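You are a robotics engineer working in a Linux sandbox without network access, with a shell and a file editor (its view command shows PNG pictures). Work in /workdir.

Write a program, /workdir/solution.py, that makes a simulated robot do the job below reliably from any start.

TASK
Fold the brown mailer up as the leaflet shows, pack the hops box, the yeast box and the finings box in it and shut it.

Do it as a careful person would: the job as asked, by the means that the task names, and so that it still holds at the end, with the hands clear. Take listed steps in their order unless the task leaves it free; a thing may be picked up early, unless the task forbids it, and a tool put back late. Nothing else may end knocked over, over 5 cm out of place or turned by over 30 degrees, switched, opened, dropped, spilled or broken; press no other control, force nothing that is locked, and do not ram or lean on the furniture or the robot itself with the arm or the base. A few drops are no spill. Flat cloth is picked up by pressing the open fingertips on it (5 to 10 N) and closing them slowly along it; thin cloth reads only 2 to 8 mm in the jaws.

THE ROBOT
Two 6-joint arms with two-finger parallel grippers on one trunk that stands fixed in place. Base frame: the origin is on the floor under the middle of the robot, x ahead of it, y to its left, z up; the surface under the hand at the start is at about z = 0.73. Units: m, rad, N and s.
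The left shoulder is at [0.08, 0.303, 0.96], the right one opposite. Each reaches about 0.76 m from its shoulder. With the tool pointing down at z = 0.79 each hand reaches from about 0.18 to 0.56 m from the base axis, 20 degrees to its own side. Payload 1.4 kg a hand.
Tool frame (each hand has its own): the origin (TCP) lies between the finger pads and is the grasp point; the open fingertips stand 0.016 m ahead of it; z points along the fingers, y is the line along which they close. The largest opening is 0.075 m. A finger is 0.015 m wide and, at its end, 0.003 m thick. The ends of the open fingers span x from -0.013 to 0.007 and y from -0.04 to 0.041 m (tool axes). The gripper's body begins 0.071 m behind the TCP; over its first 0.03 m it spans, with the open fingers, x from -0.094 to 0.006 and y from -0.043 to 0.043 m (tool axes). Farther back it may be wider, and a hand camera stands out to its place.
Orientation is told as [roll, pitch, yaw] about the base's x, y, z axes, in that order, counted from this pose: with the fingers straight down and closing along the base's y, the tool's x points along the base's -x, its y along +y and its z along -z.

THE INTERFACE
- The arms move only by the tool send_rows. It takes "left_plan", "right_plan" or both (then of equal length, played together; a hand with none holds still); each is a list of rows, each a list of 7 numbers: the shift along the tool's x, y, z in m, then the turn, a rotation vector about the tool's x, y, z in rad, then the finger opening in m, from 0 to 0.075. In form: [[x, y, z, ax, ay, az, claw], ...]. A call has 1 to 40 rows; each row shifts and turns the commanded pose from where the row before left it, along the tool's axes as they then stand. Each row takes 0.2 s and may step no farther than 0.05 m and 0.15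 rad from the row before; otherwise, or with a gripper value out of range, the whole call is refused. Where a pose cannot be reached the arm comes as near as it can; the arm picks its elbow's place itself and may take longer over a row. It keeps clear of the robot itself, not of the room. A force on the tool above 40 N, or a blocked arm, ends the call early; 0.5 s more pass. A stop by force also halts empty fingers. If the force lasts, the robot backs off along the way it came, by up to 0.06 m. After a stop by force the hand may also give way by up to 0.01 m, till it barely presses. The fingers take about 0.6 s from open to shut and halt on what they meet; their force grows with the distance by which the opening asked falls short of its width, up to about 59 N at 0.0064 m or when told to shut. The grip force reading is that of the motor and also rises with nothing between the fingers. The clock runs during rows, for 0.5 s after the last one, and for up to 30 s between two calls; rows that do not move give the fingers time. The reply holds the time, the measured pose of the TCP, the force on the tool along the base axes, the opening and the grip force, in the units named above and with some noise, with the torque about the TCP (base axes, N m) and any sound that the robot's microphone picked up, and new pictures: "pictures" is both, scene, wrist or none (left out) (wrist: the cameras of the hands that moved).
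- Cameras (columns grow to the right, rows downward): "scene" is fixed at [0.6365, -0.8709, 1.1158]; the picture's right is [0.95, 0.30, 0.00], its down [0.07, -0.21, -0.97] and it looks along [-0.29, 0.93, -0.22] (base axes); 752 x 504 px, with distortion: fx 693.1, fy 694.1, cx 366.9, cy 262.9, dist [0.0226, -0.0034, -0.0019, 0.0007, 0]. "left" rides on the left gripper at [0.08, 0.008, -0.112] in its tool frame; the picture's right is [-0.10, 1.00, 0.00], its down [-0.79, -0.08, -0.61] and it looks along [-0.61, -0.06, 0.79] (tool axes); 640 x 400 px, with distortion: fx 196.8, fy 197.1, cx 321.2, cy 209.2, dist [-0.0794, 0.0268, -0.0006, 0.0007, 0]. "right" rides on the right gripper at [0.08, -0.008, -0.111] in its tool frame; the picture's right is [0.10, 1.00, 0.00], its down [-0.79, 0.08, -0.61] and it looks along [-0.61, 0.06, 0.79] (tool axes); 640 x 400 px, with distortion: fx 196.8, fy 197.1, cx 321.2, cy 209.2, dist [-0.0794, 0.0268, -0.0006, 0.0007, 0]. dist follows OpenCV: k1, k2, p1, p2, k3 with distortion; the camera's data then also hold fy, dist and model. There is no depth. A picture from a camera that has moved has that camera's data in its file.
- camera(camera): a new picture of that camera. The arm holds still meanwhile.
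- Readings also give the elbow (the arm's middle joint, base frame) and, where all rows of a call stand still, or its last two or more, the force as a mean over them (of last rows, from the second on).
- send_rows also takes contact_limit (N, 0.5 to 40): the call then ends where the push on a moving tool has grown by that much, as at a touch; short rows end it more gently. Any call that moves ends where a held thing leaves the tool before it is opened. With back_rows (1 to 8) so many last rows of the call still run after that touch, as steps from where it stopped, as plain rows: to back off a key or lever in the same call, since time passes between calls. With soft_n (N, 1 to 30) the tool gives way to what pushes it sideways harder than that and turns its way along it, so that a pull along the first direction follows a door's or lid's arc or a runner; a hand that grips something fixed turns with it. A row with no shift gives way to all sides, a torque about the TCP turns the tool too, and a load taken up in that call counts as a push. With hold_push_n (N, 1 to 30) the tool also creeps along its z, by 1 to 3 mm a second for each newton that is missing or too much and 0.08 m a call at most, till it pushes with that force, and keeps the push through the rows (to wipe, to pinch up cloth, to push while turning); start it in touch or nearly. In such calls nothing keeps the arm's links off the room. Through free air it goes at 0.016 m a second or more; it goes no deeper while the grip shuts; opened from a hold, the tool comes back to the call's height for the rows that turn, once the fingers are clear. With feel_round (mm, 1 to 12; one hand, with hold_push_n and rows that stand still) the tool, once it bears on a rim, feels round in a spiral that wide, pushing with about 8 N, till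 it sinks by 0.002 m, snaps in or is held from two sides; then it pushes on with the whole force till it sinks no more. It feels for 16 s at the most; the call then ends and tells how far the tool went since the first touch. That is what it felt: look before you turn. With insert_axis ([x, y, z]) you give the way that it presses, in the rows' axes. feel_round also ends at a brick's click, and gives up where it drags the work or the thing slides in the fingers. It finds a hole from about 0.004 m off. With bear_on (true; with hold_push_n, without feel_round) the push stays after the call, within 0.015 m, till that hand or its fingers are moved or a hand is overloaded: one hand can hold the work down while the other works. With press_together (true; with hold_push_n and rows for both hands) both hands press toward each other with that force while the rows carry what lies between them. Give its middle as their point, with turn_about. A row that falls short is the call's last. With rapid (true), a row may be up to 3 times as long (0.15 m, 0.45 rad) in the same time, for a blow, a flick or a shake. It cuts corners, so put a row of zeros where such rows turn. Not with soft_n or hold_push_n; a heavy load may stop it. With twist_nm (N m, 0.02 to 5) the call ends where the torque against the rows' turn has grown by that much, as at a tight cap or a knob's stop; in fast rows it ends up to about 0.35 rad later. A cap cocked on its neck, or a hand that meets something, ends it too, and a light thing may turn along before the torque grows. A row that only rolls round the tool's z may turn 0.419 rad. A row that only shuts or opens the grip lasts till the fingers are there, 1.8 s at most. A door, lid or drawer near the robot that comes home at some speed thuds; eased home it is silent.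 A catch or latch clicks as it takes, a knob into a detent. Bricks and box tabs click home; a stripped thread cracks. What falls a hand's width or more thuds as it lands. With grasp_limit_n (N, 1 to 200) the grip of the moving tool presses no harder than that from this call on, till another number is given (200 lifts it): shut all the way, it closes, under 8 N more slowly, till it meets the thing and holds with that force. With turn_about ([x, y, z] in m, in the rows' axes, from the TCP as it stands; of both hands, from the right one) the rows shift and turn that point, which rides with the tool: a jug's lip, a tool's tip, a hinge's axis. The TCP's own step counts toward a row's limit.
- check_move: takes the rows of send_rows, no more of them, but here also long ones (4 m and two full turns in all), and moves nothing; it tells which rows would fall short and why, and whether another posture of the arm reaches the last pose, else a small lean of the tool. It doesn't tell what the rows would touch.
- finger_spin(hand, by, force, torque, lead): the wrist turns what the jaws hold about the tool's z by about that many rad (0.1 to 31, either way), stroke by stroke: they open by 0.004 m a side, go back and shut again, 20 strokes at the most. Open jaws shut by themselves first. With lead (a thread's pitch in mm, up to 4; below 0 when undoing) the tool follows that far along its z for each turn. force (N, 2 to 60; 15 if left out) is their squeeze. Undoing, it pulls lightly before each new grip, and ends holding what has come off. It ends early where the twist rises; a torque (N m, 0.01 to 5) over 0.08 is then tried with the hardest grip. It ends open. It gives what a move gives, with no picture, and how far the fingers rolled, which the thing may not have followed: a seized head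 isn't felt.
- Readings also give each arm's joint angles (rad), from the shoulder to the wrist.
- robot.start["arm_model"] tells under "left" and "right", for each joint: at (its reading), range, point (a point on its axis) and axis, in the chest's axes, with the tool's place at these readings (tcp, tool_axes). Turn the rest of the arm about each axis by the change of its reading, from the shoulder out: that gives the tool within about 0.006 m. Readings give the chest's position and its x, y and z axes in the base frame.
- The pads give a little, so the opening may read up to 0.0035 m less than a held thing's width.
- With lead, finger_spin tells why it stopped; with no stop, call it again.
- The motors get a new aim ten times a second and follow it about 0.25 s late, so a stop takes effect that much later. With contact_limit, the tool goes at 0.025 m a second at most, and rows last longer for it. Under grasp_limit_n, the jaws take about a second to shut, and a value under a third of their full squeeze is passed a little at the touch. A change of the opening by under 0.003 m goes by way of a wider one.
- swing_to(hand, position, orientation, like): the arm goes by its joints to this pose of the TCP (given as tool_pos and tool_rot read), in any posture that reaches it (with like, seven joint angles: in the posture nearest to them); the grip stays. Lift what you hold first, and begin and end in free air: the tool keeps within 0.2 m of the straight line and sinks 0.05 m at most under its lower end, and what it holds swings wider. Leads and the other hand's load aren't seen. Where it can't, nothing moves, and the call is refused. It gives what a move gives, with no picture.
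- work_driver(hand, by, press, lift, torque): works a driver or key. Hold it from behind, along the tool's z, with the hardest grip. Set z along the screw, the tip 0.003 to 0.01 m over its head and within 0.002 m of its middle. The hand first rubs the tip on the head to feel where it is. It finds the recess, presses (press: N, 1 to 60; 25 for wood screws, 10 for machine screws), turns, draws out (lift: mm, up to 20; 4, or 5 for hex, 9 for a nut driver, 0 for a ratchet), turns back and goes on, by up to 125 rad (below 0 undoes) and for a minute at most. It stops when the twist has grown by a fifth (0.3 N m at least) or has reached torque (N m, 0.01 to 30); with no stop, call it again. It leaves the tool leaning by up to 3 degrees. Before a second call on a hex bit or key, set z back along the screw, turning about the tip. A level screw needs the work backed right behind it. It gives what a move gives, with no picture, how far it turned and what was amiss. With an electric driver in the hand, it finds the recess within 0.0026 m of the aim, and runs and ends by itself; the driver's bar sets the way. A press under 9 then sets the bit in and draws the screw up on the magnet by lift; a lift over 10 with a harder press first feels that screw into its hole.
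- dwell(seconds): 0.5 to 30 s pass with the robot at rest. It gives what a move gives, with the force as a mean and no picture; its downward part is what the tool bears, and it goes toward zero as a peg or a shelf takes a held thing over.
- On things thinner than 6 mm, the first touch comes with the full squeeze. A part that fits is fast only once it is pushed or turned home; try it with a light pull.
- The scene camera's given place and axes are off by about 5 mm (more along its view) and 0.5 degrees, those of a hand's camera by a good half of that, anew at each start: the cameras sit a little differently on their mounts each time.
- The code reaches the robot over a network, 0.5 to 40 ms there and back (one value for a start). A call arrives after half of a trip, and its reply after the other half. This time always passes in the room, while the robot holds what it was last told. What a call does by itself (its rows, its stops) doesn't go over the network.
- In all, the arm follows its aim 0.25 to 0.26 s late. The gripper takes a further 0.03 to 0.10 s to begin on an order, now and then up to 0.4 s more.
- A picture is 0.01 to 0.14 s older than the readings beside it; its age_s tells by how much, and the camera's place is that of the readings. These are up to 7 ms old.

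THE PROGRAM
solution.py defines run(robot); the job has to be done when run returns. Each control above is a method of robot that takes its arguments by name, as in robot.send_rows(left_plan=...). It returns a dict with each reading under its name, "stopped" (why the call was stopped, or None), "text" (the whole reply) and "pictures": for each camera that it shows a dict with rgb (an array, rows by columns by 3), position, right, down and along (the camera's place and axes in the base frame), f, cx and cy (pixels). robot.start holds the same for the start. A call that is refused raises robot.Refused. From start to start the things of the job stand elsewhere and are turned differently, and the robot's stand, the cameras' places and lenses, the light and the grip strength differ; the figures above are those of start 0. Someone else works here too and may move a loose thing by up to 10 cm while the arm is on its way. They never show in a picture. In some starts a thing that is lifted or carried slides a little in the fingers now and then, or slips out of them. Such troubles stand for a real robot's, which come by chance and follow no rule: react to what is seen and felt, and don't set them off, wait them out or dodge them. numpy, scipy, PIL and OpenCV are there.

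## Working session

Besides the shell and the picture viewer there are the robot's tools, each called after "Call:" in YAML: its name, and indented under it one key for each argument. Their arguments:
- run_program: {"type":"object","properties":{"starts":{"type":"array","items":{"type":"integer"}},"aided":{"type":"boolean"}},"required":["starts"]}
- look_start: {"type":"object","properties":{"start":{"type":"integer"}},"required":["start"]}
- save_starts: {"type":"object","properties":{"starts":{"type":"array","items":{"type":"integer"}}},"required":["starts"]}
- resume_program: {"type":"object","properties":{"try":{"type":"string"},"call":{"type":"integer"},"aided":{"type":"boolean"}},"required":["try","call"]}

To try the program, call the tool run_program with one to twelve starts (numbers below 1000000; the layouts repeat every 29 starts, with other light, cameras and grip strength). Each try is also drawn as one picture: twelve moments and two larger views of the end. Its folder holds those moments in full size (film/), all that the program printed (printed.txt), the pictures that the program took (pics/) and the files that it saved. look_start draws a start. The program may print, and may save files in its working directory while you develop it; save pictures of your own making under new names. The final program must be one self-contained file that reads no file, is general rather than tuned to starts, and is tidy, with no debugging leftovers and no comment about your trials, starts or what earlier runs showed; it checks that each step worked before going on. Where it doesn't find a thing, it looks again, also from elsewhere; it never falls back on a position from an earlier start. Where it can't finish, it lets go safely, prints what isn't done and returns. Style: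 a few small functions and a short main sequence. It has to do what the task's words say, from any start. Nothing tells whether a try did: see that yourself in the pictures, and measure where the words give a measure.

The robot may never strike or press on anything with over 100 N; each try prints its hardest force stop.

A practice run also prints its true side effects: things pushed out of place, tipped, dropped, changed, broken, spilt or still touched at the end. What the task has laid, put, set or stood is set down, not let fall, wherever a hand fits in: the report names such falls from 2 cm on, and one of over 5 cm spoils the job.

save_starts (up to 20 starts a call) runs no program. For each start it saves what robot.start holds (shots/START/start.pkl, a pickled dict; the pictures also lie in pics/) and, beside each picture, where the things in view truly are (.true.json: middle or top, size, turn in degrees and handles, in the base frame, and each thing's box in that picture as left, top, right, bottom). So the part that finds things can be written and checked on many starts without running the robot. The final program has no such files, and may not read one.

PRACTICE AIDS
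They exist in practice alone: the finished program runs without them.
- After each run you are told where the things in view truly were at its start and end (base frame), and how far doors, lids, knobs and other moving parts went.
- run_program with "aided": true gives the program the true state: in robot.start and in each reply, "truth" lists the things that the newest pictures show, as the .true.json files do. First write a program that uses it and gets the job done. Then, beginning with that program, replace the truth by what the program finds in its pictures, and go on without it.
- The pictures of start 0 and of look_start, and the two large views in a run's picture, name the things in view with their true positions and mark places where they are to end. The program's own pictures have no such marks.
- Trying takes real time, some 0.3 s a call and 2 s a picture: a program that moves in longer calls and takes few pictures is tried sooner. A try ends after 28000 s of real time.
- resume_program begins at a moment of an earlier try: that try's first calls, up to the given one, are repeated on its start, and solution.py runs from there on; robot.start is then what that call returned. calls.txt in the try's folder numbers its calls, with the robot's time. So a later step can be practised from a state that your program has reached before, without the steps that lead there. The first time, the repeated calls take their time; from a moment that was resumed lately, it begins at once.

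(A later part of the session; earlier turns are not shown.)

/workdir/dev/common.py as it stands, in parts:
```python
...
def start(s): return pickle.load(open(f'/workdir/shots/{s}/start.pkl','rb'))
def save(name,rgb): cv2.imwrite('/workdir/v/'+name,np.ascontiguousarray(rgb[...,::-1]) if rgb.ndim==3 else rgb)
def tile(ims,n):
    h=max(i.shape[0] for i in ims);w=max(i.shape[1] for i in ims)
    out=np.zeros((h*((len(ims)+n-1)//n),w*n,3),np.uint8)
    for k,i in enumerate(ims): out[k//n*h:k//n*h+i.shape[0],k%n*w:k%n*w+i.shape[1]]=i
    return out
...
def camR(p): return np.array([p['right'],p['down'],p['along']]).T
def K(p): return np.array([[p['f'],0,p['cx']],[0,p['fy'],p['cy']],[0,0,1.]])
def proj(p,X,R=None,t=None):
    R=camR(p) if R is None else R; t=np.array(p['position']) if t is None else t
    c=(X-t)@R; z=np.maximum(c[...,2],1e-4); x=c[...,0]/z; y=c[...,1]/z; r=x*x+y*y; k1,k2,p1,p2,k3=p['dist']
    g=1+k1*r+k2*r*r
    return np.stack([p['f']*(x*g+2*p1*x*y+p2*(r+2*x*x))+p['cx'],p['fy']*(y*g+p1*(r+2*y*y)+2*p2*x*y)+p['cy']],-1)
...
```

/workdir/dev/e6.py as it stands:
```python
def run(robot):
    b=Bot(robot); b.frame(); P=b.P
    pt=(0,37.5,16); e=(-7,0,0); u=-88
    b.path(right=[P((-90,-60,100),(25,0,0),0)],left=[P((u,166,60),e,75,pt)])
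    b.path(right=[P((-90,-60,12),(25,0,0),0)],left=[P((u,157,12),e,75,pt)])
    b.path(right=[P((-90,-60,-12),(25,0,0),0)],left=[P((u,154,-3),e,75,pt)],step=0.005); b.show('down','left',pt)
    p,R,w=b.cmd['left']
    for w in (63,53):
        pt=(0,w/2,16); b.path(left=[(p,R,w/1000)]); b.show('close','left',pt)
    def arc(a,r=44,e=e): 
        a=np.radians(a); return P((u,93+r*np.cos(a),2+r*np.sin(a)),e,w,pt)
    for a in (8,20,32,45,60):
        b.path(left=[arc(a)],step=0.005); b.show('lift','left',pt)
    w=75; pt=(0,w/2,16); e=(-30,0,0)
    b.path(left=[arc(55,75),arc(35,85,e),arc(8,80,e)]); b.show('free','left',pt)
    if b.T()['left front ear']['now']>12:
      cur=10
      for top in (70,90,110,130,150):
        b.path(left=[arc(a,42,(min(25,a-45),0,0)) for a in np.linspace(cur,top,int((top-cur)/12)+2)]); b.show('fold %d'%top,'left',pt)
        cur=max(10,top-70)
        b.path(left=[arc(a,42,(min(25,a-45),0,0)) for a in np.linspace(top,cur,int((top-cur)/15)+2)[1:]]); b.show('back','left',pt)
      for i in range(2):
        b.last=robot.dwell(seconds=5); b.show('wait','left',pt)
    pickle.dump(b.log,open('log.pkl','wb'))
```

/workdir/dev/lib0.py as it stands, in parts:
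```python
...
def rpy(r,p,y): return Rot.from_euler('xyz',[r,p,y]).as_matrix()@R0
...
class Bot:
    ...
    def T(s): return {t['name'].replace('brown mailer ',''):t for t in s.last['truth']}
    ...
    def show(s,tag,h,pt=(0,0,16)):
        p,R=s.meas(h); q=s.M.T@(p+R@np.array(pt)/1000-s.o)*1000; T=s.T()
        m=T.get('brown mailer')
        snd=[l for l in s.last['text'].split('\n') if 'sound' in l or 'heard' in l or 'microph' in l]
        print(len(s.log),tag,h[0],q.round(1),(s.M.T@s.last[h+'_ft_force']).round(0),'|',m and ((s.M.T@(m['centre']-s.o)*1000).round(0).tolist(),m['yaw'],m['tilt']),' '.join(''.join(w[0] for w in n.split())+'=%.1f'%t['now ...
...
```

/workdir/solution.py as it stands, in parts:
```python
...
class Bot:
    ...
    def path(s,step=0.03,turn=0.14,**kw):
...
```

View /workdir/v/a.png

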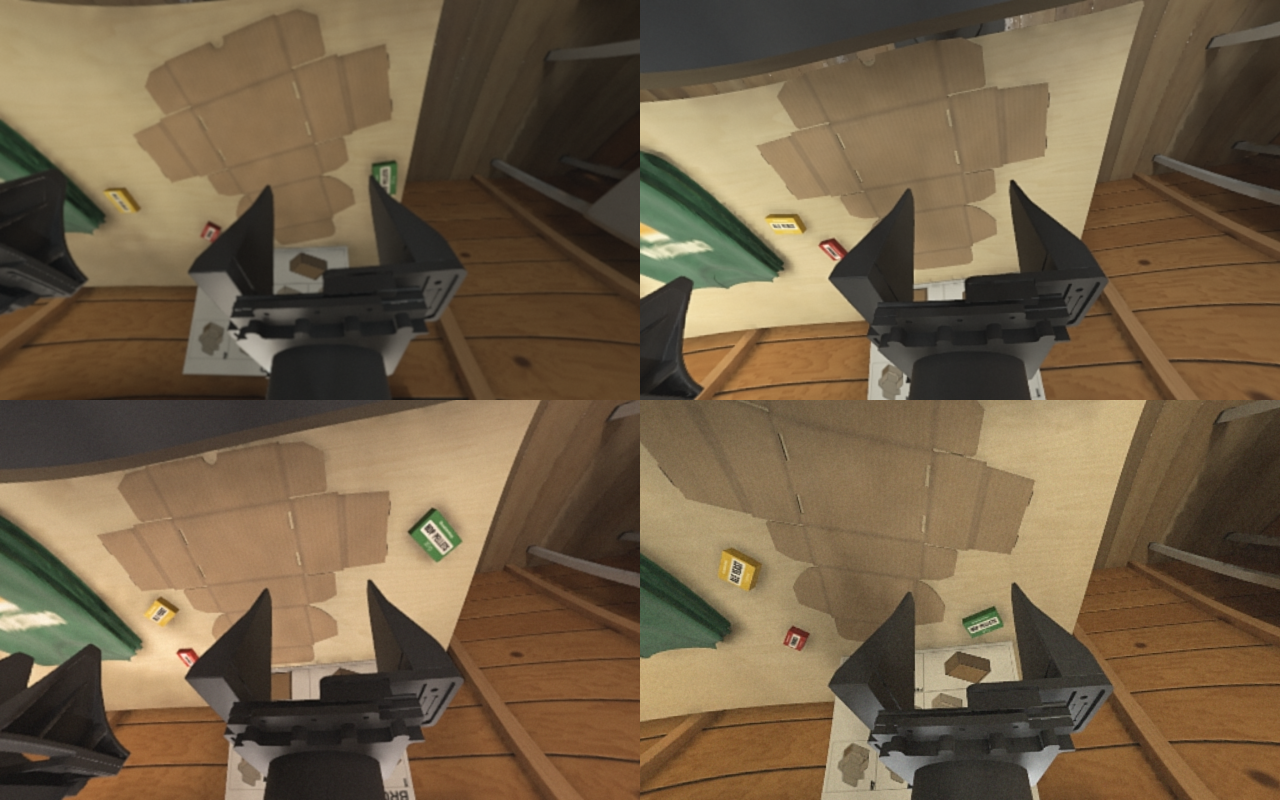

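```bash
cd /workdir/dev; time python an3.py; cat > an6.py <<'EOF'
from common import *
ims=[]
for s in (1,2,7):
    S=start(s); im=S['pictures']['left']['rgb']; ims.append(cv2.resize(im[165:215,250:390],None,fx=8,fy=8,interpolation=cv2.INTER_NEAREST))
save('a.png',tile(ims[:2],1))
EOF
python an6.py
```

```text
4 l base rms 1.33 [2.2 1.1 1. ]
4 l baserot rms 1.30 [1.7 1.2 1.2]
4 l sag rms 1.29 [2.4 1.3 1.1]
4 l lash rms 1.28 [2.5 0.8 0.9]
4 l lash+dir rms 0.91 [1.1 0.8 1.2] | dq 16.9 -1.6 15.7 -21.4 27.3 -2.3 cam -6.1 -7.5 0.5 -1.3 -0.6 0.3 base -4.7 -1.9 0.8 -0.0 0.0 sag 0.0 0.0 -0.0 0.0 lash 2.0 5.2 dir -1.2 -0.0 0.3 -3.0 -2.6 -5.8
4 l all rms 0.76 [0.7 0.7 1.3] | dq 14.1 -8.5 -4.8 -16.0 21.5 -3.6 cam -5.6 -4.8 0.0 -2.2 1.0 -0.3 base -5.2 0.1 2.6 -2.4 10.6 sag 0.4 4.8 -12.2 16.1 lash 3.3 4.1 dir -1.4 -0.8 0.5 -4.7 -2.2 -6.1
4 r base rms 1.20 [1.2 1.5 1.8]
4 r baserot rms 1.13 [1.1 1.2 1.3]
4 r sag rms 1.05 [0.8 0.8 1.2]
4 r lash rms 1.18 [1.2 1.3 1.7]
4 r lash+dir rms 0.86 [1.  1.4 0.7] | dq 2.5 1.1 4.8 59.4 -0.9 -40.0 cam -1.5 -4.0 -0.5 6.9 1.8 -3.9 base -17.2 1.7 3.8 0.0 -0.0 sag 0.0 -0.0 0.0 0.0 lash 3.2 0.0 dir -1.7 -1.6 0.5 -2.6 -1.9 -3.6
4 r all rms 0.72 [0.7 0.8 1. ] | dq 0.7 -39.7 27.0 72.0 -1.5 -42.0 cam -2.5 -1.3 -0.3 6.1 1.3 -3.1 base -19.3 0.4 7.6 -1.1 2.0 sag 2.8 -4.0 35.0 -0.1 lash -0.9 1.3 dir -1.2 -2.9 0.9 0.6 -2.6 -3.7
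9 l base rms 0.66 [1.3 0.7 0.6]
9 l baserot rms 0.66 [1.1 0.8 0.6]
9 l sag rms 0.59 [0.9 0.7 0.7]
9 l lash rms 0.61 [1.6 0.3 0.6]
9 l lash+dir rms 0.53 [0.9 0.3 0.5] | dq -7.6 0.2 4.1 31.8 -21.9 29.2 cam -9.3 -1.0 0.3 1.2 -2.7 -0.4 base -10.0 -4.1 2.2 0.0 0.0 sag 0.0 -0.0 0.0 -0.0 lash 4.8 1.1 dir -1.8 0.1 -0.2 -0.1 -2.1 -3.5
9 l all rms 0.49 [0.7 0.4 0.7] | dq -6.4 -4.1 7.9 36.2 -22.5 30.5 cam -10.3 2.1 0.3 0.1 -3.1 0.1 base -11.5 -3.9 0.5 5.1 9.0 sag 0.8 -1.0 4.1 6.8 lash 4.5 1.5 dir -1.3 -0.7 -0.5 -0.3 -1.8 -3.3
9 r base rms 0.74 [0.7 1.  0.6]
9 r baserot rms 0.72 [0.6 1.1 0.6]
9 r sag rms 0.66 [0.6 0.9 0.7]
9 r lash rms 0.69 [0.6 0.9 0.6]
9 r lash+dir rms 0.62 [0.6 0.8 0.7] | dq 1.4 2.7 6.3 -46.8 -17.0 13.4 cam 3.2 1.7 0.1 2.0 0.5 -6.4 base 6.7 5.9 -0.7 0.0 0.0 sag 0.0 0.0 0.0 -0.0 lash 0.6 -0.1 dir -1.7 -0.2 -0.1 -2.2 -1.4 -2.1
9 r all rms 0.55 [0.4 0.6 0.9] | dq -0.2 10.0 -1.0 -48.7 -18.1 12.2 cam 2.1 1.4 0.1 2.0 0.2 -5.1 base 6.2 5.6 -3.9 1.0 6.7 sag -0.1 1.6 8.6 2.2 lash -0.1 0.2 dir -1.4 -0.7 -0.3 -1.9 -1.7 -2.2
real	0m43.890s
user	1m9.595s
sys	0m0.182s
```

View /workdir/v/a.png

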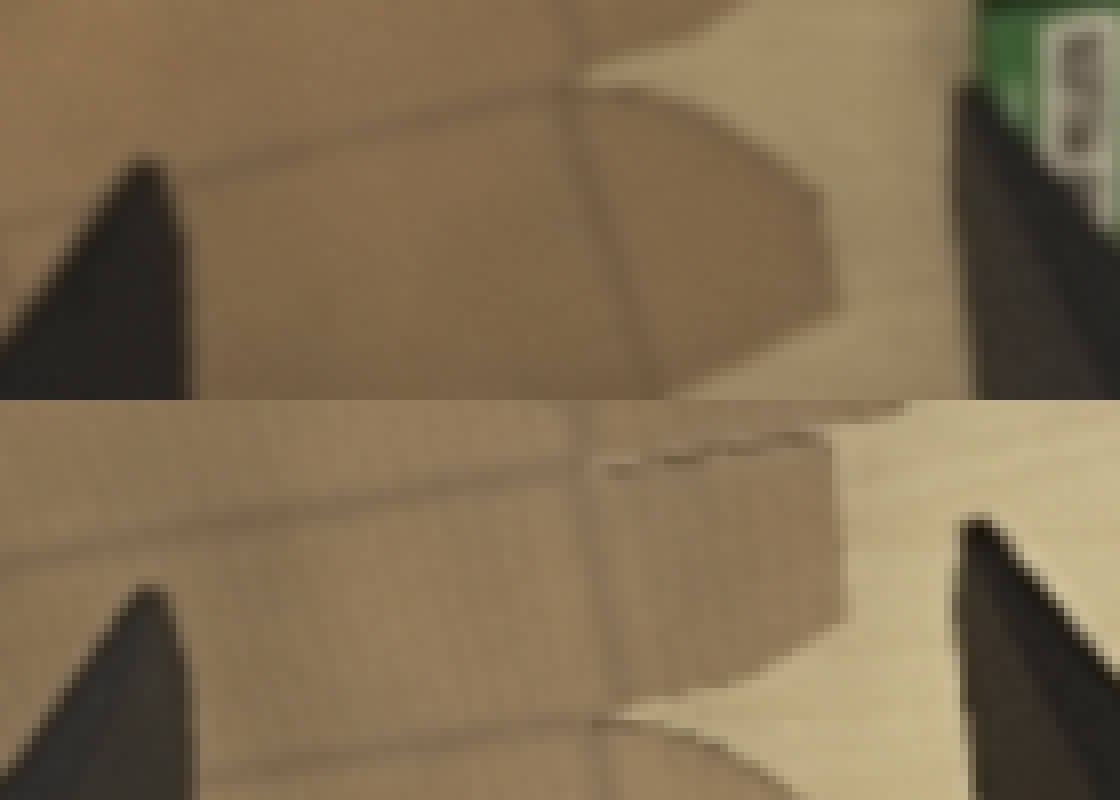

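```bash
cd /workdir/dev; cat > an6.py <<'EOF'
from common import *
from lib0 import rpy
def find_tip(rgb,guess):
    x,y=np.round(guess).astype(int)
    crop=cv2.resize(rgb[y-14:y+14,x-14:x+14].max(2).astype(np.float32),None,fx=5,fy=5,interpolation=cv2.INTER_CUBIC)
    dark,light=np.percentile(crop[-20:],8),np.median(crop[:50])
    m=crop<(dark+light)/2
    if light<2*dark or m[:5].any(): return None
    top=np.argmax(m.sum(1)>=6)
    return np.array([x-14+(np.flatnonzero(m[top+6]).mean()-2)/5,y-14+(top-2)/5])
A={}
for s in range(29):
    S=start(s)
    for h in ('left','right'):
        p=S['pictures'][h];Rt=rpy(*S[h+'_tool_rot']);pt=np.array(S[h+'_tool_pos']);w=S[h+'_gripper_width']
        for f in (1,-1):
            q=find_tip(p['rgb'],proj(p,pt+Rt@[.005,f*.039,.013]))
            if q is None: continue
            d=Rt.T@camR(p)@np.r_[cv2.undistortPoints(q[None,None],K(p),np.array(p['dist'],float))[0,0],1];c=Rt.T@(p['position']-pt)
            X=(c+d*(.013-c[2])/d[2])*1000
            A.setdefault((h,f),{})[s]=X[:2]-[0,f*w*500]
for k,v in A.items(): a=np.array(list(v.values()));print(k,len(a),a.mean(0),a.std(0))
for h in ('left','right'):
    d=np.array([A[h,1][s]-A[h,-1][s] for s in range(29) if s in A[h,1] and s in A[h,-1]]);print(h,d.mean(0),d.std(0))
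    p=S['pictures'][h];Rt=rpy(*S[h+'_tool_rot']);print(Rt.T@camR(p),Rt.T@(p['position']-np.array(S[h+'_tool_pos'])))
print({k:v for k,v in p.items() if k!='rgb'})
EOF
python an6.py
```

```text
('left', 1) 27 [7.1425 0.9914] [1.4028 1.5706]
('left', -1) 29 [ 7.2895 -1.3793] [1.5721 2.0004]
('right', 1) 26 [7.1621 0.2626] [2.2311 1.7518]
('right', -1) 22 [nan nan] [nan nan]
left [-0.0721  2.2583] [0.3902 1.6787]
[[-0.0977 -0.7873 -0.6089]
 [ 0.9952 -0.0762 -0.0611]
 [ 0.0018 -0.6118  0.7909]] [ 0.0799  0.0073 -0.1116]
right [nan nan] [nan nan]
[[ 0.0954 -0.7877 -0.6086]
 [ 0.9955  0.0753  0.0586]
 [-0.0003 -0.6114  0.7913]] [ 0.0798 -0.0079 -0.112 ]
{'position': array([ 0.2232, -0.1493,  1.0754]), 'right': array([-0.1044,  0.9945,  0.0101]), 'down': array([0.7858, 0.0763, 0.6137]), 'along': array([ 0.6096,  0.072 , -0.7895]), 'f': 196.8, 'cx': 321.2, 'cy': 209.2, 'fy': 197.1, 'dist': array([-0.0794,  0.0268, -0.0006,  0.0007,  0.    ]), 'model': 'radial', 'age_s': 0.107}/workdir/dev/an6.py:10: RuntimeWarning: Mean of empty slice.
  return np.array([x-14+(np.flatnonzero(m[top+6]).mean()-2)/5,y-14+(top-2)/5])
numpy/_core/_methods.py:144: RuntimeWarning: invalid value encountered in scalar divide
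  ret = ret.dtype.type(ret / rcount)
```

```bash
mkdir -p /workdir/src; cd /workdir/src; cat > a_core.py <<'EOF'
"""Fold the brown mailer, pack the three boxes in it and shut it.

Lengths are in mm and angles in degrees, except for joints (rad). The mailer's own axes are
u (toward the lid), v (to the left) and z (up from the table), from the middle of its base.
A side is +1 for left and -1 for right; most moves are written for the left and mirrored.
"""
import cv2
import numpy as np
from scipy.ndimage import map_coordinates
from scipy.optimize import least_squares
from scipy.spatial.transform import Rotation

LEFT, RIGHT = SIDES = (1, -1)
SIDE_NAME = {LEFT: "left", RIGHT: "right"}
TABLE_HEIGHT = 730.0


class Trouble(Exception):
    """A step that could not be brought to its end."""


# ---------------------------------------------------------------- geometry

def frame(origin=(0, 0, 0), axes=np.eye(3)):
    matrix = np.eye(4)
    matrix[:3, :3], matrix[:3, 3] = axes, origin
    return matrix


def turned(vector):
    return cv2.Rodrigues(np.asarray(vector, float))[0]


def nudge(six):
    """The frame of a shift (first three numbers) and a rotation vector (last three)."""
    return frame(six[:3], turned(six[3:]))


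def on_table(x, y, yaw):
    return frame((x, y, 0), turned((0, 0, np.radians(yaw))))


def carry(matrix, points):
    return np.asarray(points, float) @ matrix[:3, :3].T + matrix[:3, 3]


def difference(start, end):
    """Shift and rotation vector that lead from one frame to another, in the axes of the first."""
    step = np.linalg.inv(start) @ end
    return np.r_[step[:3, 3], Rotation.from_matrix(step[:3, :3]).as_rotvec()]


def cos(degrees):
    return np.cos(np.radians(degrees))


def sin(degrees):
    return np.sin(np.radians(degrees))


def in_mm(position):
    """A position as the robot tells it, in mm and counted from the table top."""
    return np.asarray(position, float) * 1000 - (0, 0, TABLE_HEIGHT)


# ---------------------------------------------------------------- arms

FINGERS_DOWN = np.diag([-1.0, 1.0, -1.0])
TIP_TO_TCP = frame((0, 0, -16))
WRIST_TO_TIP = np.array([44, 0, 182.5])
JOINT_LOW = np.array([-2.583, -1.536, 0.45, -1.536, 0.035, -2.059])
JOINT_HIGH = np.array([3.019, 2.059, 3.054, 1.536, 3.107, 2.059])
FRICTION_LAG = np.array([0.5, 3, 1.5, 8, 7.5, 11]) / 1000
# Errors of an arm: joint offsets, place of its foot, place of its camera, sag and backlash.
TRIM_USUAL = np.r_[np.zeros(22), 0.002, 0.002, np.array([-1.5, -1, 0, -2.2, -2.2, -3.5]) / 1000]
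TRIM_SPREAD = np.r_[0.02, 0.015, 0.015, [0.04] * 3, 12, 8, 6, 0.006, 0.006, 1e-4, [3] * 3, [0.006] * 3,
                    [0.008] * 4, [0.002] * 2, [0.001] * 6]


def hand_axes(yaw, lean, pitch):
    """Yaw turns the jaws, lean tilts the pads, and pitch swings the fingers in the pads' plane."""
    return Rotation.from_euler("ZXY", (yaw, lean, pitch), degrees=True).as_matrix() @ FINGERS_DOWN


def hand_frame(stop):
    """The fingertips' frame at a stop: x, y, z, yaw, lean, pitch and opening."""
    return frame(stop[:3], hand_axes(*stop[3:6]))


class Arm:
    """Kinematics of one arm, with the errors of its readings."""

    def __init__(self, side, reply):
        self.side, self.name = side, SIDE_NAME[side]
        self.foot = frame((60, 300 * side, 960 - TABLE_HEIGHT))
        self.trim = TRIM_USUAL.copy()
        self.drive = np.zeros(6)
        self.read(reply)
        self.restart(self.opening)

    def forward(self, q):
        """The fingertips' frame at these joint angles, seen from the arm's foot."""
        links = (((0, 0, 0), (0, 0, -self.side * q[0])), ((20, 0, 0), (0, q[1], 0)),
                 ((0, 0, 264), (0, q[2], 0)), ((-60, 0, 245), (0, q[3], 0)),
                 ((0, 0, 74), (self.side * (np.pi / 2 - q[4]), 0, 0)), ((0, 0, 0), (0, 0, -self.side * q[5])))
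        place, axes = np.zeros(3), np.eye(3)
        for offset, rotation in links:
            place, axes = place + axes @ offset, axes @ turned(rotation)
        return frame(place + axes @ WRIST_TO_TIP, axes)

    def inverse(self, tip):
        """The joint angles for a fingertip frame that is given from the arm's foot."""
        wrist, fingers, up = carry(tip, -WRIST_TO_TIP), tip[:3, 2], np.array([0, 0, 1.0])
        heading = np.arctan2(wrist[1], wrist[0])
        out = np.array([np.cos(heading), np.sin(heading), 0])
        sideways = np.arcsin(np.clip(fingers @ np.cross(up, out), -1, 1))
        dip = np.arctan2(fingers @ out, fingers[2]) % (2 * np.pi)
        reach, height = wrist @ out - 20 - 74 * np.sin(dip), wrist[2] - 74 * np.cos(dip)
        upper, fore, kink = 264, np.hypot(60, 245), np.arctan2(60, 245)
        bend = np.arccos(np.clip((reach ** 2 + height ** 2 - upper ** 2 - fore ** 2) / (2 * upper * fore), -1, 1))
        shoulder = np.arctan2(reach, height) - np.arctan2(fore * np.sin(bend), upper + fore * np.cos(bend))
        unrolled = out * np.cos(dip) - up * np.sin(dip)
        roll = np.arctan2(np.cross(unrolled, tip[:3, 0]) @ fingers, unrolled @ tip[:3, 0])
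        return np.array([-self.side * heading, shoulder, bend + kink, dip - shoulder - bend - kink,
                         np.pi / 2 + self.side * sideways, -self.side * roll])

    @staticmethod
    def joint_errors(q, drive, trim):
        dip = q[1] + q[2] + q[3]
        load = np.array([np.sin(q[1]), np.sin(q[1] + q[2]), np.sin(dip), -np.cos(q[4]) * np.cos(dip)])
        sag = trim[18:22] * load + np.r_[0, 0, trim[22:24]] * np.tanh(25 * load)
        return trim[:6] + np.r_[0, sag, 0] + trim[24:] * drive

    def true_tip(self, q, drive, trim):
        return self.foot @ nudge(trim[6:12]) @ self.forward(q + self.joint_errors(q, drive, trim))

    def joints_for(self, stop):
        """The joint readings at which the fingertips truly are at a stop."""
        q = self.inverse(np.linalg.inv(self.foot @ nudge(self.trim[6:12])) @ hand_frame(stop))
        return q - self.joint_errors(q, self.drive, self.trim)

    def room(self, stop):
        """How far (rad) the joints stay from their limits at a stop."""
        q = self.joints_for(stop)
        return min((q - JOINT_LOW).min(), (JOINT_HIGH - q).min())

    def read(self, reply):
        axes = Rotation.from_euler("xyz", reply[self.name + "_tool_rot"]).as_matrix() @ FINGERS_DOWN
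        self.told = frame(in_mm(reply[self.name + "_tool_pos"]), axes) @ np.linalg.inv(TIP_TO_TCP)
        self.q = self.inverse(np.linalg.inv(self.foot) @ self.told)
        self.opening = reply[self.name + "_gripper_width"] * 1000

    @property
    def tip(self):
        return self.true_tip(self.q, self.drive, self.trim)

    def restart(self, opening):
        """Count the next rows from where the arm stands."""
        angles = Rotation.from_matrix(self.tip[:3, :3] @ FINGERS_DOWN).as_euler("ZXY", degrees=True)
        self.stop = np.r_[self.tip[:3, 3], angles, opening]
        self.aim, self.sent = self.q, self.told @ TIP_TO_TCP

    def row(self, stop):
        """The row that leads on to a stop, aimed ahead by what the joints' friction takes."""
        q = self.joints_for(stop)
        self.drive = np.clip(self.drive + (q - self.aim) / 0.004, -1, 1)
        target = self.foot @ self.forward(q + FRICTION_LAG * self.drive) @ TIP_TO_TCP
        step = difference(self.sent, target)
        self.stop, self.aim, self.sent = stop, q, target
        return np.r_[step[:3] / 1000, step[3:], np.clip(stop[6], 0, 75) / 1000].tolist()


class Picture:
    """A picture, with the camera's place as well as it is known."""

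    def __init__(self, data, arm=None):
        self.rgb, self.arm = np.asarray(data["rgb"]), arm
        self.lens = np.array([[data["f"], 0, data["cx"]], [0, data.get("fy", data["f"]), data["cy"]], [0, 0, 1.0]])
        self.distortion = np.array(data.get("dist", np.zeros(5)), float)
        self.mount = frame(in_mm(data["position"]), np.array([data["right"], data["down"], data["along"]]).T)
        self.logs = np.log(cv2.GaussianBlur(self.rgb.astype(np.float32), (0, 0), 0.7) + 6)
        if arm:
            self.mount = np.linalg.inv(arm.told) @ self.mount
            self.q, self.drive, self.opening = arm.q, arm.drive, arm.opening

    def camera(self, trim=None):
        if not self.arm:
            return self.mount
        trim = self.arm.trim if trim is None else trim
        return self.arm.true_tip(self.q, self.drive, trim) @ self.mount @ nudge(trim[12:18])

    def project(self, camera, points):
        seen = (points - camera[:3, 3]) @ camera[:3, :3]
        depth = np.maximum(seen[..., 2], 1.0)
        x, y = seen[..., 0] / depth, seen[..., 1] / depth
        k1, k2, p1, p2, k3 = self.distortion
        r = np.minimum(x * x + y * y, 6.0)
        gain = 1 + r * (k1 + r * (k2 + r * k3))
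        x, y = x * gain + 2 * p1 * x * y + p2 * (r + 2 * x * x), y * gain + p1 * (r + 2 * y * y) + 2 * p2 * x * y
        return np.stack([x, y], -1) * np.diag(self.lens)[:2] + self.lens[:2, 2]

    def shows(self, pixels, border=4):
        return ((pixels > border) & (pixels < np.array(self.rgb.shape[1::-1]) - 1 - border)).all(-1)


class Rig:
    """Both arms and the cameras."""

    def __init__(self, robot):
        self.robot, self.reply = robot, robot.start
        self.arms = {side: Arm(side, robot.start) for side in SIDES}

    def take(self, reply):
        self.reply = reply
        for arm in self.arms.values():
            arm.read(reply)

    def pictures(self):
        arms = {arm.name: arm for arm in self.arms.values()}
        return [Picture(data, arms.get(name)) for name, data in self.reply["pictures"].items()]

    def move(self, ways, speed=200, pictures="none", **options):
        """Lead each hand through its stops (ways: side -> stops), in step. False if that was cut short."""
        plans = {side: [] for side in ways}
        for stops in zip(*ways.values()):
            legs = [(side, self.arms[side].stop, np.asarray(stop, float)) for side, stop in zip(ways, stops)]
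            count = int(max(max(np.linalg.norm((b - a)[:3]) / (0.2 * speed), np.abs(b - a)[3:6].sum() / 7)
                            for _, a, b in legs)) + 1
            for side, a, b in legs:
                for k in range(1, count + 1):
                    plans[side].append(self.arms[side].row(np.r_[(a + (b - a) * k / count)[:6], b[6]]))
        total = len(next(iter(plans.values())))
        for first in range(0, total, 40):
            rows = {SIDE_NAME[side] + "_plan": plan[first:first + 40] for side, plan in plans.items()}
            self.take(self.robot.send_rows(pictures=pictures if first + 40 >= total else "none", **rows, **options))
            if self.reply["stopped"] or "out of reach" in self.reply["text"]:
                for side in ways:
                    self.arms[side].restart(self.arms[side].stop[6])
                return False
        return True

    def swing(self, side, stop):
        """Go to a stop in free air by the joints; this also fixes the pose that rows count from."""
        arm = self.arms[side]
        arm.row(np.r_[stop[:6], arm.stop[6]])
        position = (arm.sent[:3, 3] + (0, 0, TABLE_HEIGHT)) / 1000
        angles = Rotation.from_matrix(arm.sent[:3, :3] @ FINGERS_DOWN).as_euler("xyz")
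        self.take(self.robot.swing_to(hand=arm.name, position=position.tolist(), orientation=angles.tolist()))

    def wait(self, seconds):
        self.take(self.robot.dwell(seconds=seconds))
EOF
cat > b_card.py <<'EOF'


# ---------------------------------------------------------------- the mailer

def both_halves(half):
    return half + [(u, -v) for u, v in half[::-1]]


def cut_panels():
    """Each panel of the blank: its parent, a point of its crease, the way it extends, its outline."""
    panels = {
        "base": (None, (0, 0), (1, 0), both_halves([(61.4, 98.3), (-61.4, 98.3)])),
        "front": ("base", (-61.4, 0), (-1, 0), both_halves([(-61.4, 95), (-130.3, 95)])),
        "back": ("base", (61.4, 0), (1, 0), both_halves([(61.4, 95), (130.4, 95)])),
        "lid": ("back", (130.4, 0), (1, 0), both_halves([(130.4, 87), (250.1, 87)])),
        "tuck": ("lid", (250.1, 0), (1, 0), both_halves([(250.1, 83), (292, 82), (302, 79), (309, 72), (312, 62)]))}
    ear = [(64.5, 95), (64.5, 150), (68, 153.5), (113, 153.5), (126.5, 131), (129.5, 95)]
    inner = [(58, 174.3), (55.5, 242), (44, 242), (43, 245.5), (22, 245.5), (21, 242)]
    wing = [(134, 87), (137, 106), (146, 120), (162, 135), (182, 148), (222, 148), (243, 87)]
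    for side in SIDES:
        for name, parent, crease, outline in (
                ("front ear", "front", 95, [(-u, v) for u, v in ear]),
                ("back ear", "back", 95, ear),
                ("outer", "base", 98.3, [(62, 98.3), (62, 167.3), (-62, 167.3), (-62, 98.3)]),
                ("top", ("outer", side), 167.3, [(58, 167.3), (58, 174.3), (-58, 174.3), (-58, 167.3)]),
                ("inner", ("top", side), 174.3, inner + [(-u, v) for u, v in inner[::-1]]),
                ("wing", "lid", 87, wing)):
            panels[name, side] = parent, (0, crease * side), (0, side), [(u, v * side) for u, v in outline]
    return panels


def rim_of(outline, spacing=5):
    """Points along an outline and the outward direction at each."""
    corners = np.array(outline, float)
    sense = np.sign(cv2.contourArea(corners.astype(np.float32), oriented=True))
    points, normals = [], []
    for a, b in zip(corners, np.roll(corners, -1, 0)):
        length = np.linalg.norm(b - a)
        count = int(length / spacing) if length > 7.5 else 0
        for k in range(count):
            points.append((*(a + (b - a) * (k + 0.5) / count), 1.5))
            normals.append(np.array([b[1] - a[1], a[0] - b[0], 0]) * sense / length)
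    return np.array(points), np.array(normals)


PANELS = cut_panels()
RIMS = {name: rim_of(panel[3]) for name, panel in PANELS.items()}
HULLS = {name: rim_of(cv2.convexHull(np.float32(panel[3]))[:, 0], 7.5) for name, panel in PANELS.items()}
HULLS = {name: np.unique(np.c_[n, (p * n).sum(1)].round(4), axis=0) for name, (p, n) in HULLS.items()}


class Mailer:
    """Where the mailer lies (x, y, yaw) and how far each crease is folded."""

    def __init__(self, place, folds=None):
        self.place = np.array(place, float)
        self.folds = dict(folds or dict.fromkeys(PANELS, 0.0))

    def frames(self):
        """For each panel, the frame that takes it from the flat blank to where it is."""
        frames = {None: on_table(*self.place)}
        for name, (parent, crease, way, _) in PANELS.items():
            axes = turned(np.radians(self.folds[name]) * np.array([way[1], -way[0], 0]))
            pivot = np.array([*crease, 1.5])
            frames[name] = frames[parent] @ frame(pivot - axes @ pivot, axes)
        del frames[None]
        return frames

    def rims(self):
        """Points on the panels' rims, with the outward direction and the face's normal at each."""
        parts = [(carry(matrix, RIMS[name][0]), RIMS[name][1] @ matrix[:3, :3].T,
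                  np.tile(matrix[:3, 2], (len(RIMS[name][0]), 1))) for name, matrix in self.frames().items()]
        return [np.concatenate(column) for column in zip(*parts)]

    def hit(self, eye, points):
        """Whether the ray from the eye through each point meets card."""
        met = np.zeros(len(points), bool)
        for name, matrix in self.frames().items():
            start, rays = carry(np.linalg.inv(matrix), eye), (points - eye) @ matrix[:3, :3]
            reach = (1.5 - start[2]) / (rays[:, 2] + 1e-9)
            spots = start + rays * reach[:, None]
            met |= (reach > 0) & (spots @ HULLS[name][:, :3].T < HULLS[name][:, 3] + 0.5).all(1)
        return met

    def stop(self, side, u, v, z, yaw=0, lean=0, pitch=0, opening=0, finger=0):
        """A stop for a hand, given for the left side in the mailer's axes and mirrored for the right.

        With finger +1 or -1 the place is that of the pad on the hand's +y or -y side."""
        middle = np.array([u, v, z]) - hand_axes(yaw, lean, pitch)[:, 1] * finger * opening / 2
        place = carry(on_table(*self.place), middle * (1, side, 1))
        return np.r_[place, self.place[2] + yaw * side, lean * side, pitch, opening]


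# ---------------------------------------------------------------- seeing the card

class Edges:
    """The mailer's outline against the table, sought in a picture near where it is expected."""

    def __init__(self, picture, camera, mailer, search):
        points, outward, faces = mailer.rims()
        eye = camera[:3, 3]
        along = np.cross(outward, faces)
        beyond = np.cross(along, points - eye)
        beyond *= (np.sign((beyond * outward).sum(1)) / np.linalg.norm(beyond, axis=1))[:, None]
        offsets = faces * 1.5 * np.sign((faces * beyond).sum(1))[:, None]
        points = points + offsets
        pixels = picture.project(camera, points)
        chosen = np.flatnonzero(picture.shows(pixels))
        scale = np.linalg.norm(points - eye, axis=1)[:, None] / picture.lens[0, 0]
        for margin in (1, 4):
            chosen = chosen[~mailer.hit(eye, (points + beyond * margin * scale)[chosen])]
        points, pixels = points[chosen], pixels[chosen]
        across = (picture.project(camera, points + along[chosen]) - pixels)[:, ::-1] * (1, -1)
        sense = np.sign(((picture.project(camera, points + beyond[chosen]) - pixels) * across).sum(1))
        across *= (sense / (np.linalg.norm(across, axis=1) + 1e-9))[:, None]
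        shift, found = self.seek(picture, pixels, across, search)
        self.picture, self.expected, self.index = picture, chosen, chosen[found]
        self.offsets, self.across = offsets[self.index], across[found]
        self.pixels = (pixels + shift[:, None] * across)[found]

    @staticmethod
    def seek(picture, pixels, across, search):
        """Along each line, the sharpest step from the darker, redder card to the table."""
        steps = np.arange(-search - 4, search + 4.01, 0.5)
        spots = pixels[:, None] + steps[None, :, None] * across[:, None]
        red, green, blue = (map_coordinates(picture.logs[..., k], [spots[..., 1], spots[..., 0]], order=1,
                                            mode="nearest") for k in range(3))
        warmth, redness = red - blue, red - green
        likely = (warmth[:, 16:] > 0.2) & (warmth[:, :-16] > 0.25) & (redness[:, :-16] - redness[:, 16:] > 0.03)
        slope = green[:, 10:-6] - green[:, 6:-10]
        rows, best = np.arange(len(pixels)), np.where(likely, slope, 0)[:, 1:-1].argmax(1) + 1
        before, peak, after = slope[rows, best - 1], slope[rows, best], slope[rows, best + 1]
        fine = np.clip(0.25 * (before - after) / (before - 2 * peak + after - 1e-9), -0.25, 0.25)
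        return steps[8:-8][best] + fine, likely[rows, best] & (peak > 0.06)

    def misses(self, camera, points):
        """How far (pixels) the rim points are from the edges that were found."""
        pixels = self.picture.project(camera, points[self.index] + self.offsets)
        return ((pixels - self.pixels) * self.across).sum(1)


def robust_fit(misses, values, usual, spread, scale, rounds=4):
    """Values that make the misses small, heeding outliers little, and their covariance."""
    for _ in range(rounds):
        now = misses(values)
        slopes = np.array([(misses(values + step) - now) / step.sum() for step in np.diag(spread * 1e-3)]).T
        weights = 1 / (scale ** 2 + now ** 2)
        covariance = np.linalg.inv(slopes.T @ (slopes * weights[:, None]) + np.diag(spread ** -2.0))
        values = values - covariance @ (slopes.T @ (weights * now) + (values - usual) / spread ** 2)
    return values, covariance


def place_camera(picture, mailer):
    """Where the camera truly is, going by the flat blank: its frame, the covariance, the edges that agree."""
    camera, points, error = picture.camera(), mailer.rims()[0], np.zeros(6)
    for search in (24, 16, 10, 6, 4, 3):
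        edges = Edges(picture, camera @ nudge(error), mailer, search)
        spread = np.r_[[12] * 3, [0.05] * 3] * (0.45 if search > 6 else 1)
        error, covariance = robust_fit(lambda x: edges.misses(camera @ nudge(x), points), error, 0, spread,
                                       max(0.5, search / 6), rounds=6)
    camera = camera @ nudge(error)
    return camera, covariance, int((np.abs(edges.misses(camera, points)) < 1).sum())


def finger_marks(picture):
    """Points on the fingertips, in the hand's frame, with the pixels at which they show."""
    for finger in (1, -1):
        mark = np.array([7.2, finger * (picture.opening / 2 + 1.1), -3])
        x, y = np.round(picture.project(picture.mount, mark)).astype(int) - 14
        crop = cv2.resize(picture.rgb[y:y + 28, x:x + 28].max(2).astype(np.float32), None, fx=5, fy=5,
                          interpolation=cv2.INTER_CUBIC)
        dark, light = np.percentile(crop[-20:], 8), np.median(crop[:50])
        mask = crop < (dark + light) / 2
        top = np.argmax(mask.sum(1) >= 6)
        if light > 2 * dark and 5 < top < 120 and 6 <= mask[top + 6].sum() < 40:
            yield mark, np.array([x, y]) + (np.array([np.flatnonzero(mask[top + 6]).mean(), top]) - 2) / 5


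def calibrate(rig, mailer, sightings):
    """Fit both arms' errors and the blank's place to pictures of the flat blank.

    A sighting is a picture, the camera's frame in the mailer's axes and that frame's covariance."""
    arms, size = list(rig.arms.values()), len(TRIM_USUAL)
    slack = np.diag(np.r_[[0.4] * 3, [0.0015] * 3] ** 2)
    weights = [np.linalg.cholesky(np.linalg.inv(4 * covariance + slack)).T for _, _, covariance in sightings]
    marks = [(picture, *mark) for picture, _, _ in sightings if picture.opening > 70 for mark in finger_marks(picture)]

    def misses(values):
        trims = {arm: TRIM_USUAL + TRIM_SPREAD * values[k * size:(k + 1) * size] for k, arm in enumerate(arms)}
        blank = on_table(*(mailer.place + values[-3:]))
        views = [weight @ difference(blank @ camera, picture.camera(trims[picture.arm]))
                 for (picture, camera, _), weight in zip(sightings, weights)]
        tips = [(picture.project(picture.mount @ nudge(trims[picture.arm][12:18]), mark) - pixel) / 0.5
                for picture, mark, pixel in marks]
        return np.concatenate(views + tips)

    values = np.concatenate([(arm.trim - TRIM_USUAL) / TRIM_SPREAD for arm in arms] + [np.zeros(3)])
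    for scale in (6, 2, 2):
        values, _ = robust_fit(lambda x: misses(x) * scale, values, 0, np.r_[np.ones(2 * size), 50, 50, 10],
                               scale ** 2 / scale * 1.0 if False else scale, rounds=1)
    for k, arm in enumerate(arms):
        arm.trim = TRIM_USUAL + TRIM_SPREAD * values[k * size:(k + 1) * size]
    quality = np.median(np.abs(misses(values)))
    mailer.place += values[-3:]
    return quality
EOF
python - <<'EOF'
import re
s=open('/workdir/src/b_card.py').read()
s=s.replace('''    for scale in (6, 2, 2):
        values, _ = robust_fit(lambda x: misses(x) * scale, values, 0, np.r_[np.ones(2 * size), 50, 50, 10],
                               scale ** 2 / scale * 1.0 if False else scale, rounds=1)
''','''    for outlier in (30, 6, 3, 2.5):
        values, _ = robust_fit(misses, values, 0, np.r_[np.ones(2 * size), 50, 50, 10], 1, outlier, rounds=1)
''')
s=s.replace("def robust_fit(misses, values, usual, spread, scale, rounds=4):","def robust_fit(misses, values, usual, spread, noise, outlier=1, rounds=4):")
s=s.replace("weights = 1 / (scale ** 2 + now ** 2)","weights = 1 / (noise ** 2 + (now / outlier) ** 2)")
open('/workdir/src/b_card.py','w').write(s)
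EOF
cd /workdir/dev; cat > load.py <<'EOF'
import glob,pickle,time,sys,os
os.environ.setdefault('OMP_NUM_THREADS','1');os.environ.setdefault('OPENBLAS_NUM_THREADS','1')
for _f in sorted(glob.glob('/workdir/src/[a-y]_*.py')): exec(compile(open(_f).read(),_f,'exec'))
np.set_printoptions(precision=2,suppress=True,linewidth=220)
from common import truth,start,save,tile
def true_place(T):
    m=T['brown mailer']; return np.array([m['centre'][0]*1000,m['centre'][1]*1000,(m['yaw']+90+180)%360-180])
EOF
cat > t1.py <<'EOF'
from load import *
class R: pass
for run in ('013_start4','013_start9'):
    L=pickle.load(open(f'/workdir/runs/{run}/log.pkl','rb'));r=R();r.start=L[0];rig=Rig(r)
    m=Mailer(true_place({t['name']:t for t in L[1]['truth']}));S=[];t0=time.time();Z=[]
    for r in L[1:]:
        q0={s:a.q for s,a in rig.arms.items()};rig.take(r)
        for s,a in rig.arms.items(): a.drive=np.clip(a.drive+(a.q-q0[s])/.004,-1,1)
        for p in rig.pictures():
            c,cov,n=place_camera(p,m);print(n,end=' ')
            if n>100:S.append((p,np.linalg.inv(on_table(*m.place))@c,cov))
        if not r['pictures']: Z.append([(a.q,a.drive,r[a.name+'_ft_force'][2]) for a in rig.arms.values()])
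    print(time.time()-t0);p0=m.place.copy()
    print(calibrate(rig,m,S),m.place-p0,time.time()-t0)
    for k,a in enumerate(rig.arms.values()):
        print((a.trim*np.where(TRIM_SPREAD<1,1000,1)).round(1))
        print(' '.join('%.1f/%.0f'%(a.true_tip(*z[k][:2],a.trim)[2,3],z[k][2]) for z in Z if a.true_tip(*z[k][:2],a.trim)[2,3]<9))
EOF
python t1.py
```

```text
186 198 161 199 201 152 188 182 214 178 226 152 224 203 169 233 163 189 219 209 187 145 139 169 183 195 114 238 180 183 168 184 206 161 173 194 1.6229839324951172
0.7214710681194276 [-8.6651  0.1337 -0.0198] 3.094841480255127
[ 12.8   5.9  -2.5 -15.2  26.2  -7.4  -8.2   0.7   0.4   1.3  -9.   -0.    0.7  -0.1   3.   -3.7   4.    0.5   0.7   9.6   6.1  12.6   3.    3.2  -1.1  -0.6   0.6  -3.4  -2.6  -4.7]
8.1/3 4.7/3 2.5/4 1.5/12 0.7/16 -0.0/21 1.4/11 2.9/2 7.0/-3 6.2/3 2.6/6 1.7/14 0.7/20 -0.7/29 1.3/15 2.7/2 8.9/-4 6.8/2 3.6/2 2.2/7 0.9/10 0.6/14 -0.5/17 1.1/10 2.6/4 4.7/-4
[ -1.   -9.6  12.7  59.6  -2.  -39.9   8.7  -0.7  -2.7   3.3  -1.4  -0.    1.6  -3.6  -5.2  -2.    2.4  -1.7   9.1  -2.1  16.4   2.6   2.1   1.7  -1.5  -1.8   0.6  -2.1  -2.4  -4.2]
7.0/2 3.1/3 1.8/12 0.7/20 -0.9/29 0.8/13 2.9/-2 7.6/2 3.8/3 1.9/16 0.5/28 -1.5/32 0.9/17 3.1/-3 7.9/4 3.9/1 2.6/6 1.4/14 0.2/20 -0.4/24 0.8/12 2.8/-1 7.6/-3
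197 220 213 180 146 164 175 187 172 192 163 217 171 176 193 186 204 207 138 262 180 217 180 122 169 112 124 196 204 153 161 200 159 243 181 203 1.466188907623291
0.5583951794751967 [-0.1668  0.826   0.2644] 2.9385385513305664
[ -9.    4.8   2.5  32.4 -23.   33.3   7.4   5.4  -2.6  -4.   -9.3   0.   -2.8  -0.4   0.3   2.1   7.4   6.8   4.    1.4   6.8   2.6   2.9   1.8  -1.2  -0.9  -0.5  -1.2  -1.3  -2.7]
6.0/2 2.6/5 2.0/10 0.6/22 -0.6/27 0.9/16 3.2/-2 8.7/-4 7.8/2 5.6/3 4.1/3 4.0/2 4.2/0 4.1/0 4.0/1 3.6/2 7.6/-2 7.2/3 3.5/3 2.1/11 1.2/17 0.6/23 -0.9/30 0.9/17 2.8/3 7.8/-3
[  3.    5.4   0.7 -42.  -17.2  12.4  -7.4  -5.4   2.4   0.1  -5.5   0.    0.    0.3  -4.5   2.2   0.1  -0.8   2.2   0.7   6.8   2.5   1.2   1.4  -1.1  -0.4  -0.   -2.1  -1.8  -2.4]
6.6/2 3.5/3 2.0/9 1.2/18 0.2/26 1.8/12 3.1/-0 5.9/2 2.5/6 1.7/20 1.5/17 1.4/18 -0.1/28 1.8/16 4.4/-3 5.9/3 3.6/5 2.8/8 1.9/11 1.3/16 0.3/19 -0.7/24 1.0/16 2.7/7 4.2/2
```

```bash
cd /workdir; mkdir -p cache; python - <<'EOF'
s=open('src/a_core.py').read()
s=s.replace("TRIM_USUAL = np.r_[np.zeros(22), 0.002, 0.002, np.array([-1.5, -1, 0, -2.2, -2.2, -3.5]) / 1000]","TRIM_USUAL = np.r_[np.zeros(18), 4, 2, 8, 4, 2, 2, -1.3, -1, 0, -2.2, -2.1, -3.5] / 1000")
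open('src/a_core.py','w').write(s)
EOF
cat > src/c_survey.py <<'EOF'


# Views of the flat blank: a sideways shift of both hands, then x, y, z, yaw, lean and pitch of the left one.
SURVEY = ((0, -30, 170, 170, 0, -10, 0), (-80, 20, 140, 90, -80, 0, -25), (-90, 60, 140, 130, -40, -20, -20),
          (-70, -30, 140, 80, 20, -30, 0), (0, 30, 150, 70, -90, 10, 0), (80, 80, 150, 90, 0, -25, -15),
          (90, -20, 140, 130, -70, -15, -10), (70, 40, 140, 80, -20, 0, 8), (0, -20, 150, 70, 10, -5, -25),
          (0, 50, 170, 150, -60, 15, 5))


def survey(rig, mailer):
    """Look at the flat blank from many postures, to learn where the hands truly are."""
    anchor = Mailer((np.clip(mailer.place[0], 330, 360), np.clip(mailer.place[1], -50, 50), 0))
    sightings = []
    for shift, u, v, z, *angles in SURVEY:
        stops = {side: anchor.stop(side, u, v + shift * side, z, *angles, opening=75) for side in SIDES}
        rig.move({side: [stop] * 2 for side, stop in stops.items()}, pictures="wrist")
        for picture in rig.pictures():
            camera, covariance, agreeing = place_camera(picture, mailer)
            if agreeing > 80:
                sightings.append((picture, np.linalg.inv(on_table(*mailer.place)) @ camera, covariance))
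    print(len(sightings), calibrate(rig, mailer, sightings))
EOF
cat > src/z_dev.py <<'EOF'

# ---- dev
import os,pickle,time,traceback
np.set_printoptions(precision=1,suppress=True,linewidth=220)
START=int(os.getcwd().split('start')[-1].split('/')[0]) if 'start' in os.getcwd() else -1
TN={'front wall':'front','back wall':'back','lid':'lid','tuck flap':'tuck'}
for _s in SIDES:
    for _a,_b in (('front ear','front ear'),('back ear','back ear'),('outer wall','outer'),('wall top','top'),('inner wall','inner'),('lid wing','wing')): TN[SIDE_NAME[_s]+' '+_a]=(_b,_s)
def short(k): return k[:2].upper() if isinstance(k,str) else SIDE_NAME[k[1]][0]+''.join(w[0] for w in k[0].split())
class D:
    log=[];folds=dict.fromkeys(PANELS,0.0);place=np.zeros(3);tilt=0;z=0;sounds=[];n=0;things={};seen=set()
_take=Rig.take
def take(self,reply):
    _take(self,reply);D.n+=1
    if 'truth' in reply:
        D.seen=set()
        for t in reply['truth']:
            n=t['name'].replace('brown mailer ','');D.things[n]=t
            if n in TN: D.folds[TN[n]]=t['now'];D.seen.add(TN[n])
            if n=='brown mailer': D.place=np.array([t['centre'][0]*1000,t['centre'][1]*1000,(t['yaw']+270)%360-180]);D.tilt=t['tilt'];D.z=t['centre'][2]*1000-731
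    extra=[l for l in reply['text'].split('\n') if l and not l.startswith(('t:','left_','right_','chest','left joints','right joints'))]
    if extra: print('   #%d'%D.n,' / '.join(extra)[:200])
    D.log.append(dict(n=D.n,t=reply['t'],folds=dict(D.folds),place=D.place,tilt=D.tilt,z=D.z,pictures=[p for p in self.pictures() if not p.__dict__.pop('logs') is None],tips={s:a.tip for s,a in self.arms.items()},stops={s:a.stop for s,a in self.arms.items()},lag={s:a.aim-a.q for s,a in self.arms.items()},opening={s:a.opening for s,a in self.arms.items()},force={s:reply[a.name+'_ft_force'] for s,a in self.arms.items()},things=dict(D.things)))
Rig.take=take
def show(rig,m,tag,*sides):
    M=np.linalg.inv(on_table(*m.place));out=[]
    for s in sides:
        a=rig.arms[s];out.append('%s e%s w%.1f'%(a.name[0],(M[:3,:3]@(a.tip[:3,3]-a.stop[:3])).round(0).astype(int),a.opening))
    d=np.r_[carry(M,[*D.place[:2],0])[:2],D.place[2]-m.place[2]].round(0).astype(int)
    print(D.n,tag,*out,'m',d,*(['tilt',D.tilt,'z%.0f'%D.z] if D.tilt or abs(D.z)>1 else []),' '.join('%s%s%.0f'%(short(k),'=' if k in D.seen else '~',v) for k,v in D.folds.items() if abs(v)>0.9))
def keep(rig,*state):
    pickle.dump((rig.arms,D.n,D.folds,state),open('/workdir/cache/state_%d_%d.pkl'%(START,D.n),'wb'));print('kept',D.n)
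def restore(robot,n):
    rig=Rig(robot);rig.arms,D.n,D.folds,state=pickle.load(open('/workdir/cache/state_%d_%d.pkl'%(START,n),'rb'));D.n-=1;rig.take(robot.start);return (rig,*state)
def sync(m): m.place=D.place.copy();m.folds=dict(D.folds)
def begin(robot):
    rig=Rig(robot);D.n=-1;rig.take(robot.start);m=Mailer(D.place)
    for s in sorted(SIDES,key=lambda s:-s*rig.arms[s].stop[1]): rig.swing(s,np.array([340,260*s,180,0,0,0,75.]))
    f='/workdir/cache/cal_%d.pkl'%START
    if os.path.exists(f):
        tr,m.place=pickle.load(open(f,'rb'))
        for s in SIDES: rig.arms[s].trim=tr[s]
    else:
        survey(rig,m)
        G=on_table(*D.place)@np.linalg.inv(on_table(*m.place[:2],D.place[2]))
        for a in rig.arms.values(): a.trim[6:8]+=G[:2,3]
        m.place[:2]=D.place[:2]
        pickle.dump(({s:a.trim for s,a in rig.arms.items()},m.place),open(f,'wb'))
    return rig,m
def run(robot):
    try: trial(robot)
    except Exception: traceback.print_exc()
    pickle.dump(D.log,open('log.pkl','wb')) if False else pickle.dump([{**e,'pictures':[dict(rgb=p.rgb,lens=p.lens,distortion=p.distortion,mount=p.camera(),name=p.arm.name if p.arm else 'scene') for p in e['pictures']]} for e in D.log],open('log.pkl','wb'))
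EOF
cat > mk <<'EOF'
#!/bin/bash
cat /workdir/src/[a-z]_*.py /workdir/dev/$1.py > /workdir/solution.py; python -m py_compile /workdir/solution.py
EOF
chmod +x mk
cat > dev/x1.py <<'EOF'
def trial(robot):
    rig,m=begin(robot);k=START//29
    lean,pre,dl=[(-7,12,0),(-2,12,0),(-15,12,0),(-7,12,-25),(-7,22,0),(-7,12,25)][k];print(lean,pre,dl)
    L=lambda v,z,w,l=lean:m.stop(1,0,v,z,0,l,0,w,1)
    H=lambda z:m.stop(-1,0,40,z,0,0,0,0)
    rig.move({1:[L(247,40,75),L(247,8,75)],-1:[H(40),H(10)]});show(rig,m,'hover',1,-1)
    rig.move({1:[L(247,-3,75)],-1:[H(-9)]},speed=25);show(rig,m,'down',1,-1)
    w=75-2*(5+pre)
    rig.move({1:[L(247-5-pre/2,-3,w+pre),L(242-pre,-3,w)]});show(rig,m,'close',1,-1)
    for a in (8,16,24,32,40,50,60):
        r=75-pre
        rig.move({1:[L(167+r*cos(a),75*sin(a)-pre*sin(a)*.3,w,lean+dl*min(1,a/40))]},speed=40);show(rig,m,'a%d'%a,1)
    rig.move({1:[L(260,70,75),L(260,20,75)]});show(rig,m,'free',1)
    rig.move({-1:[H(30)]})
EOF
./mk x1
```

```text
(no output)
```

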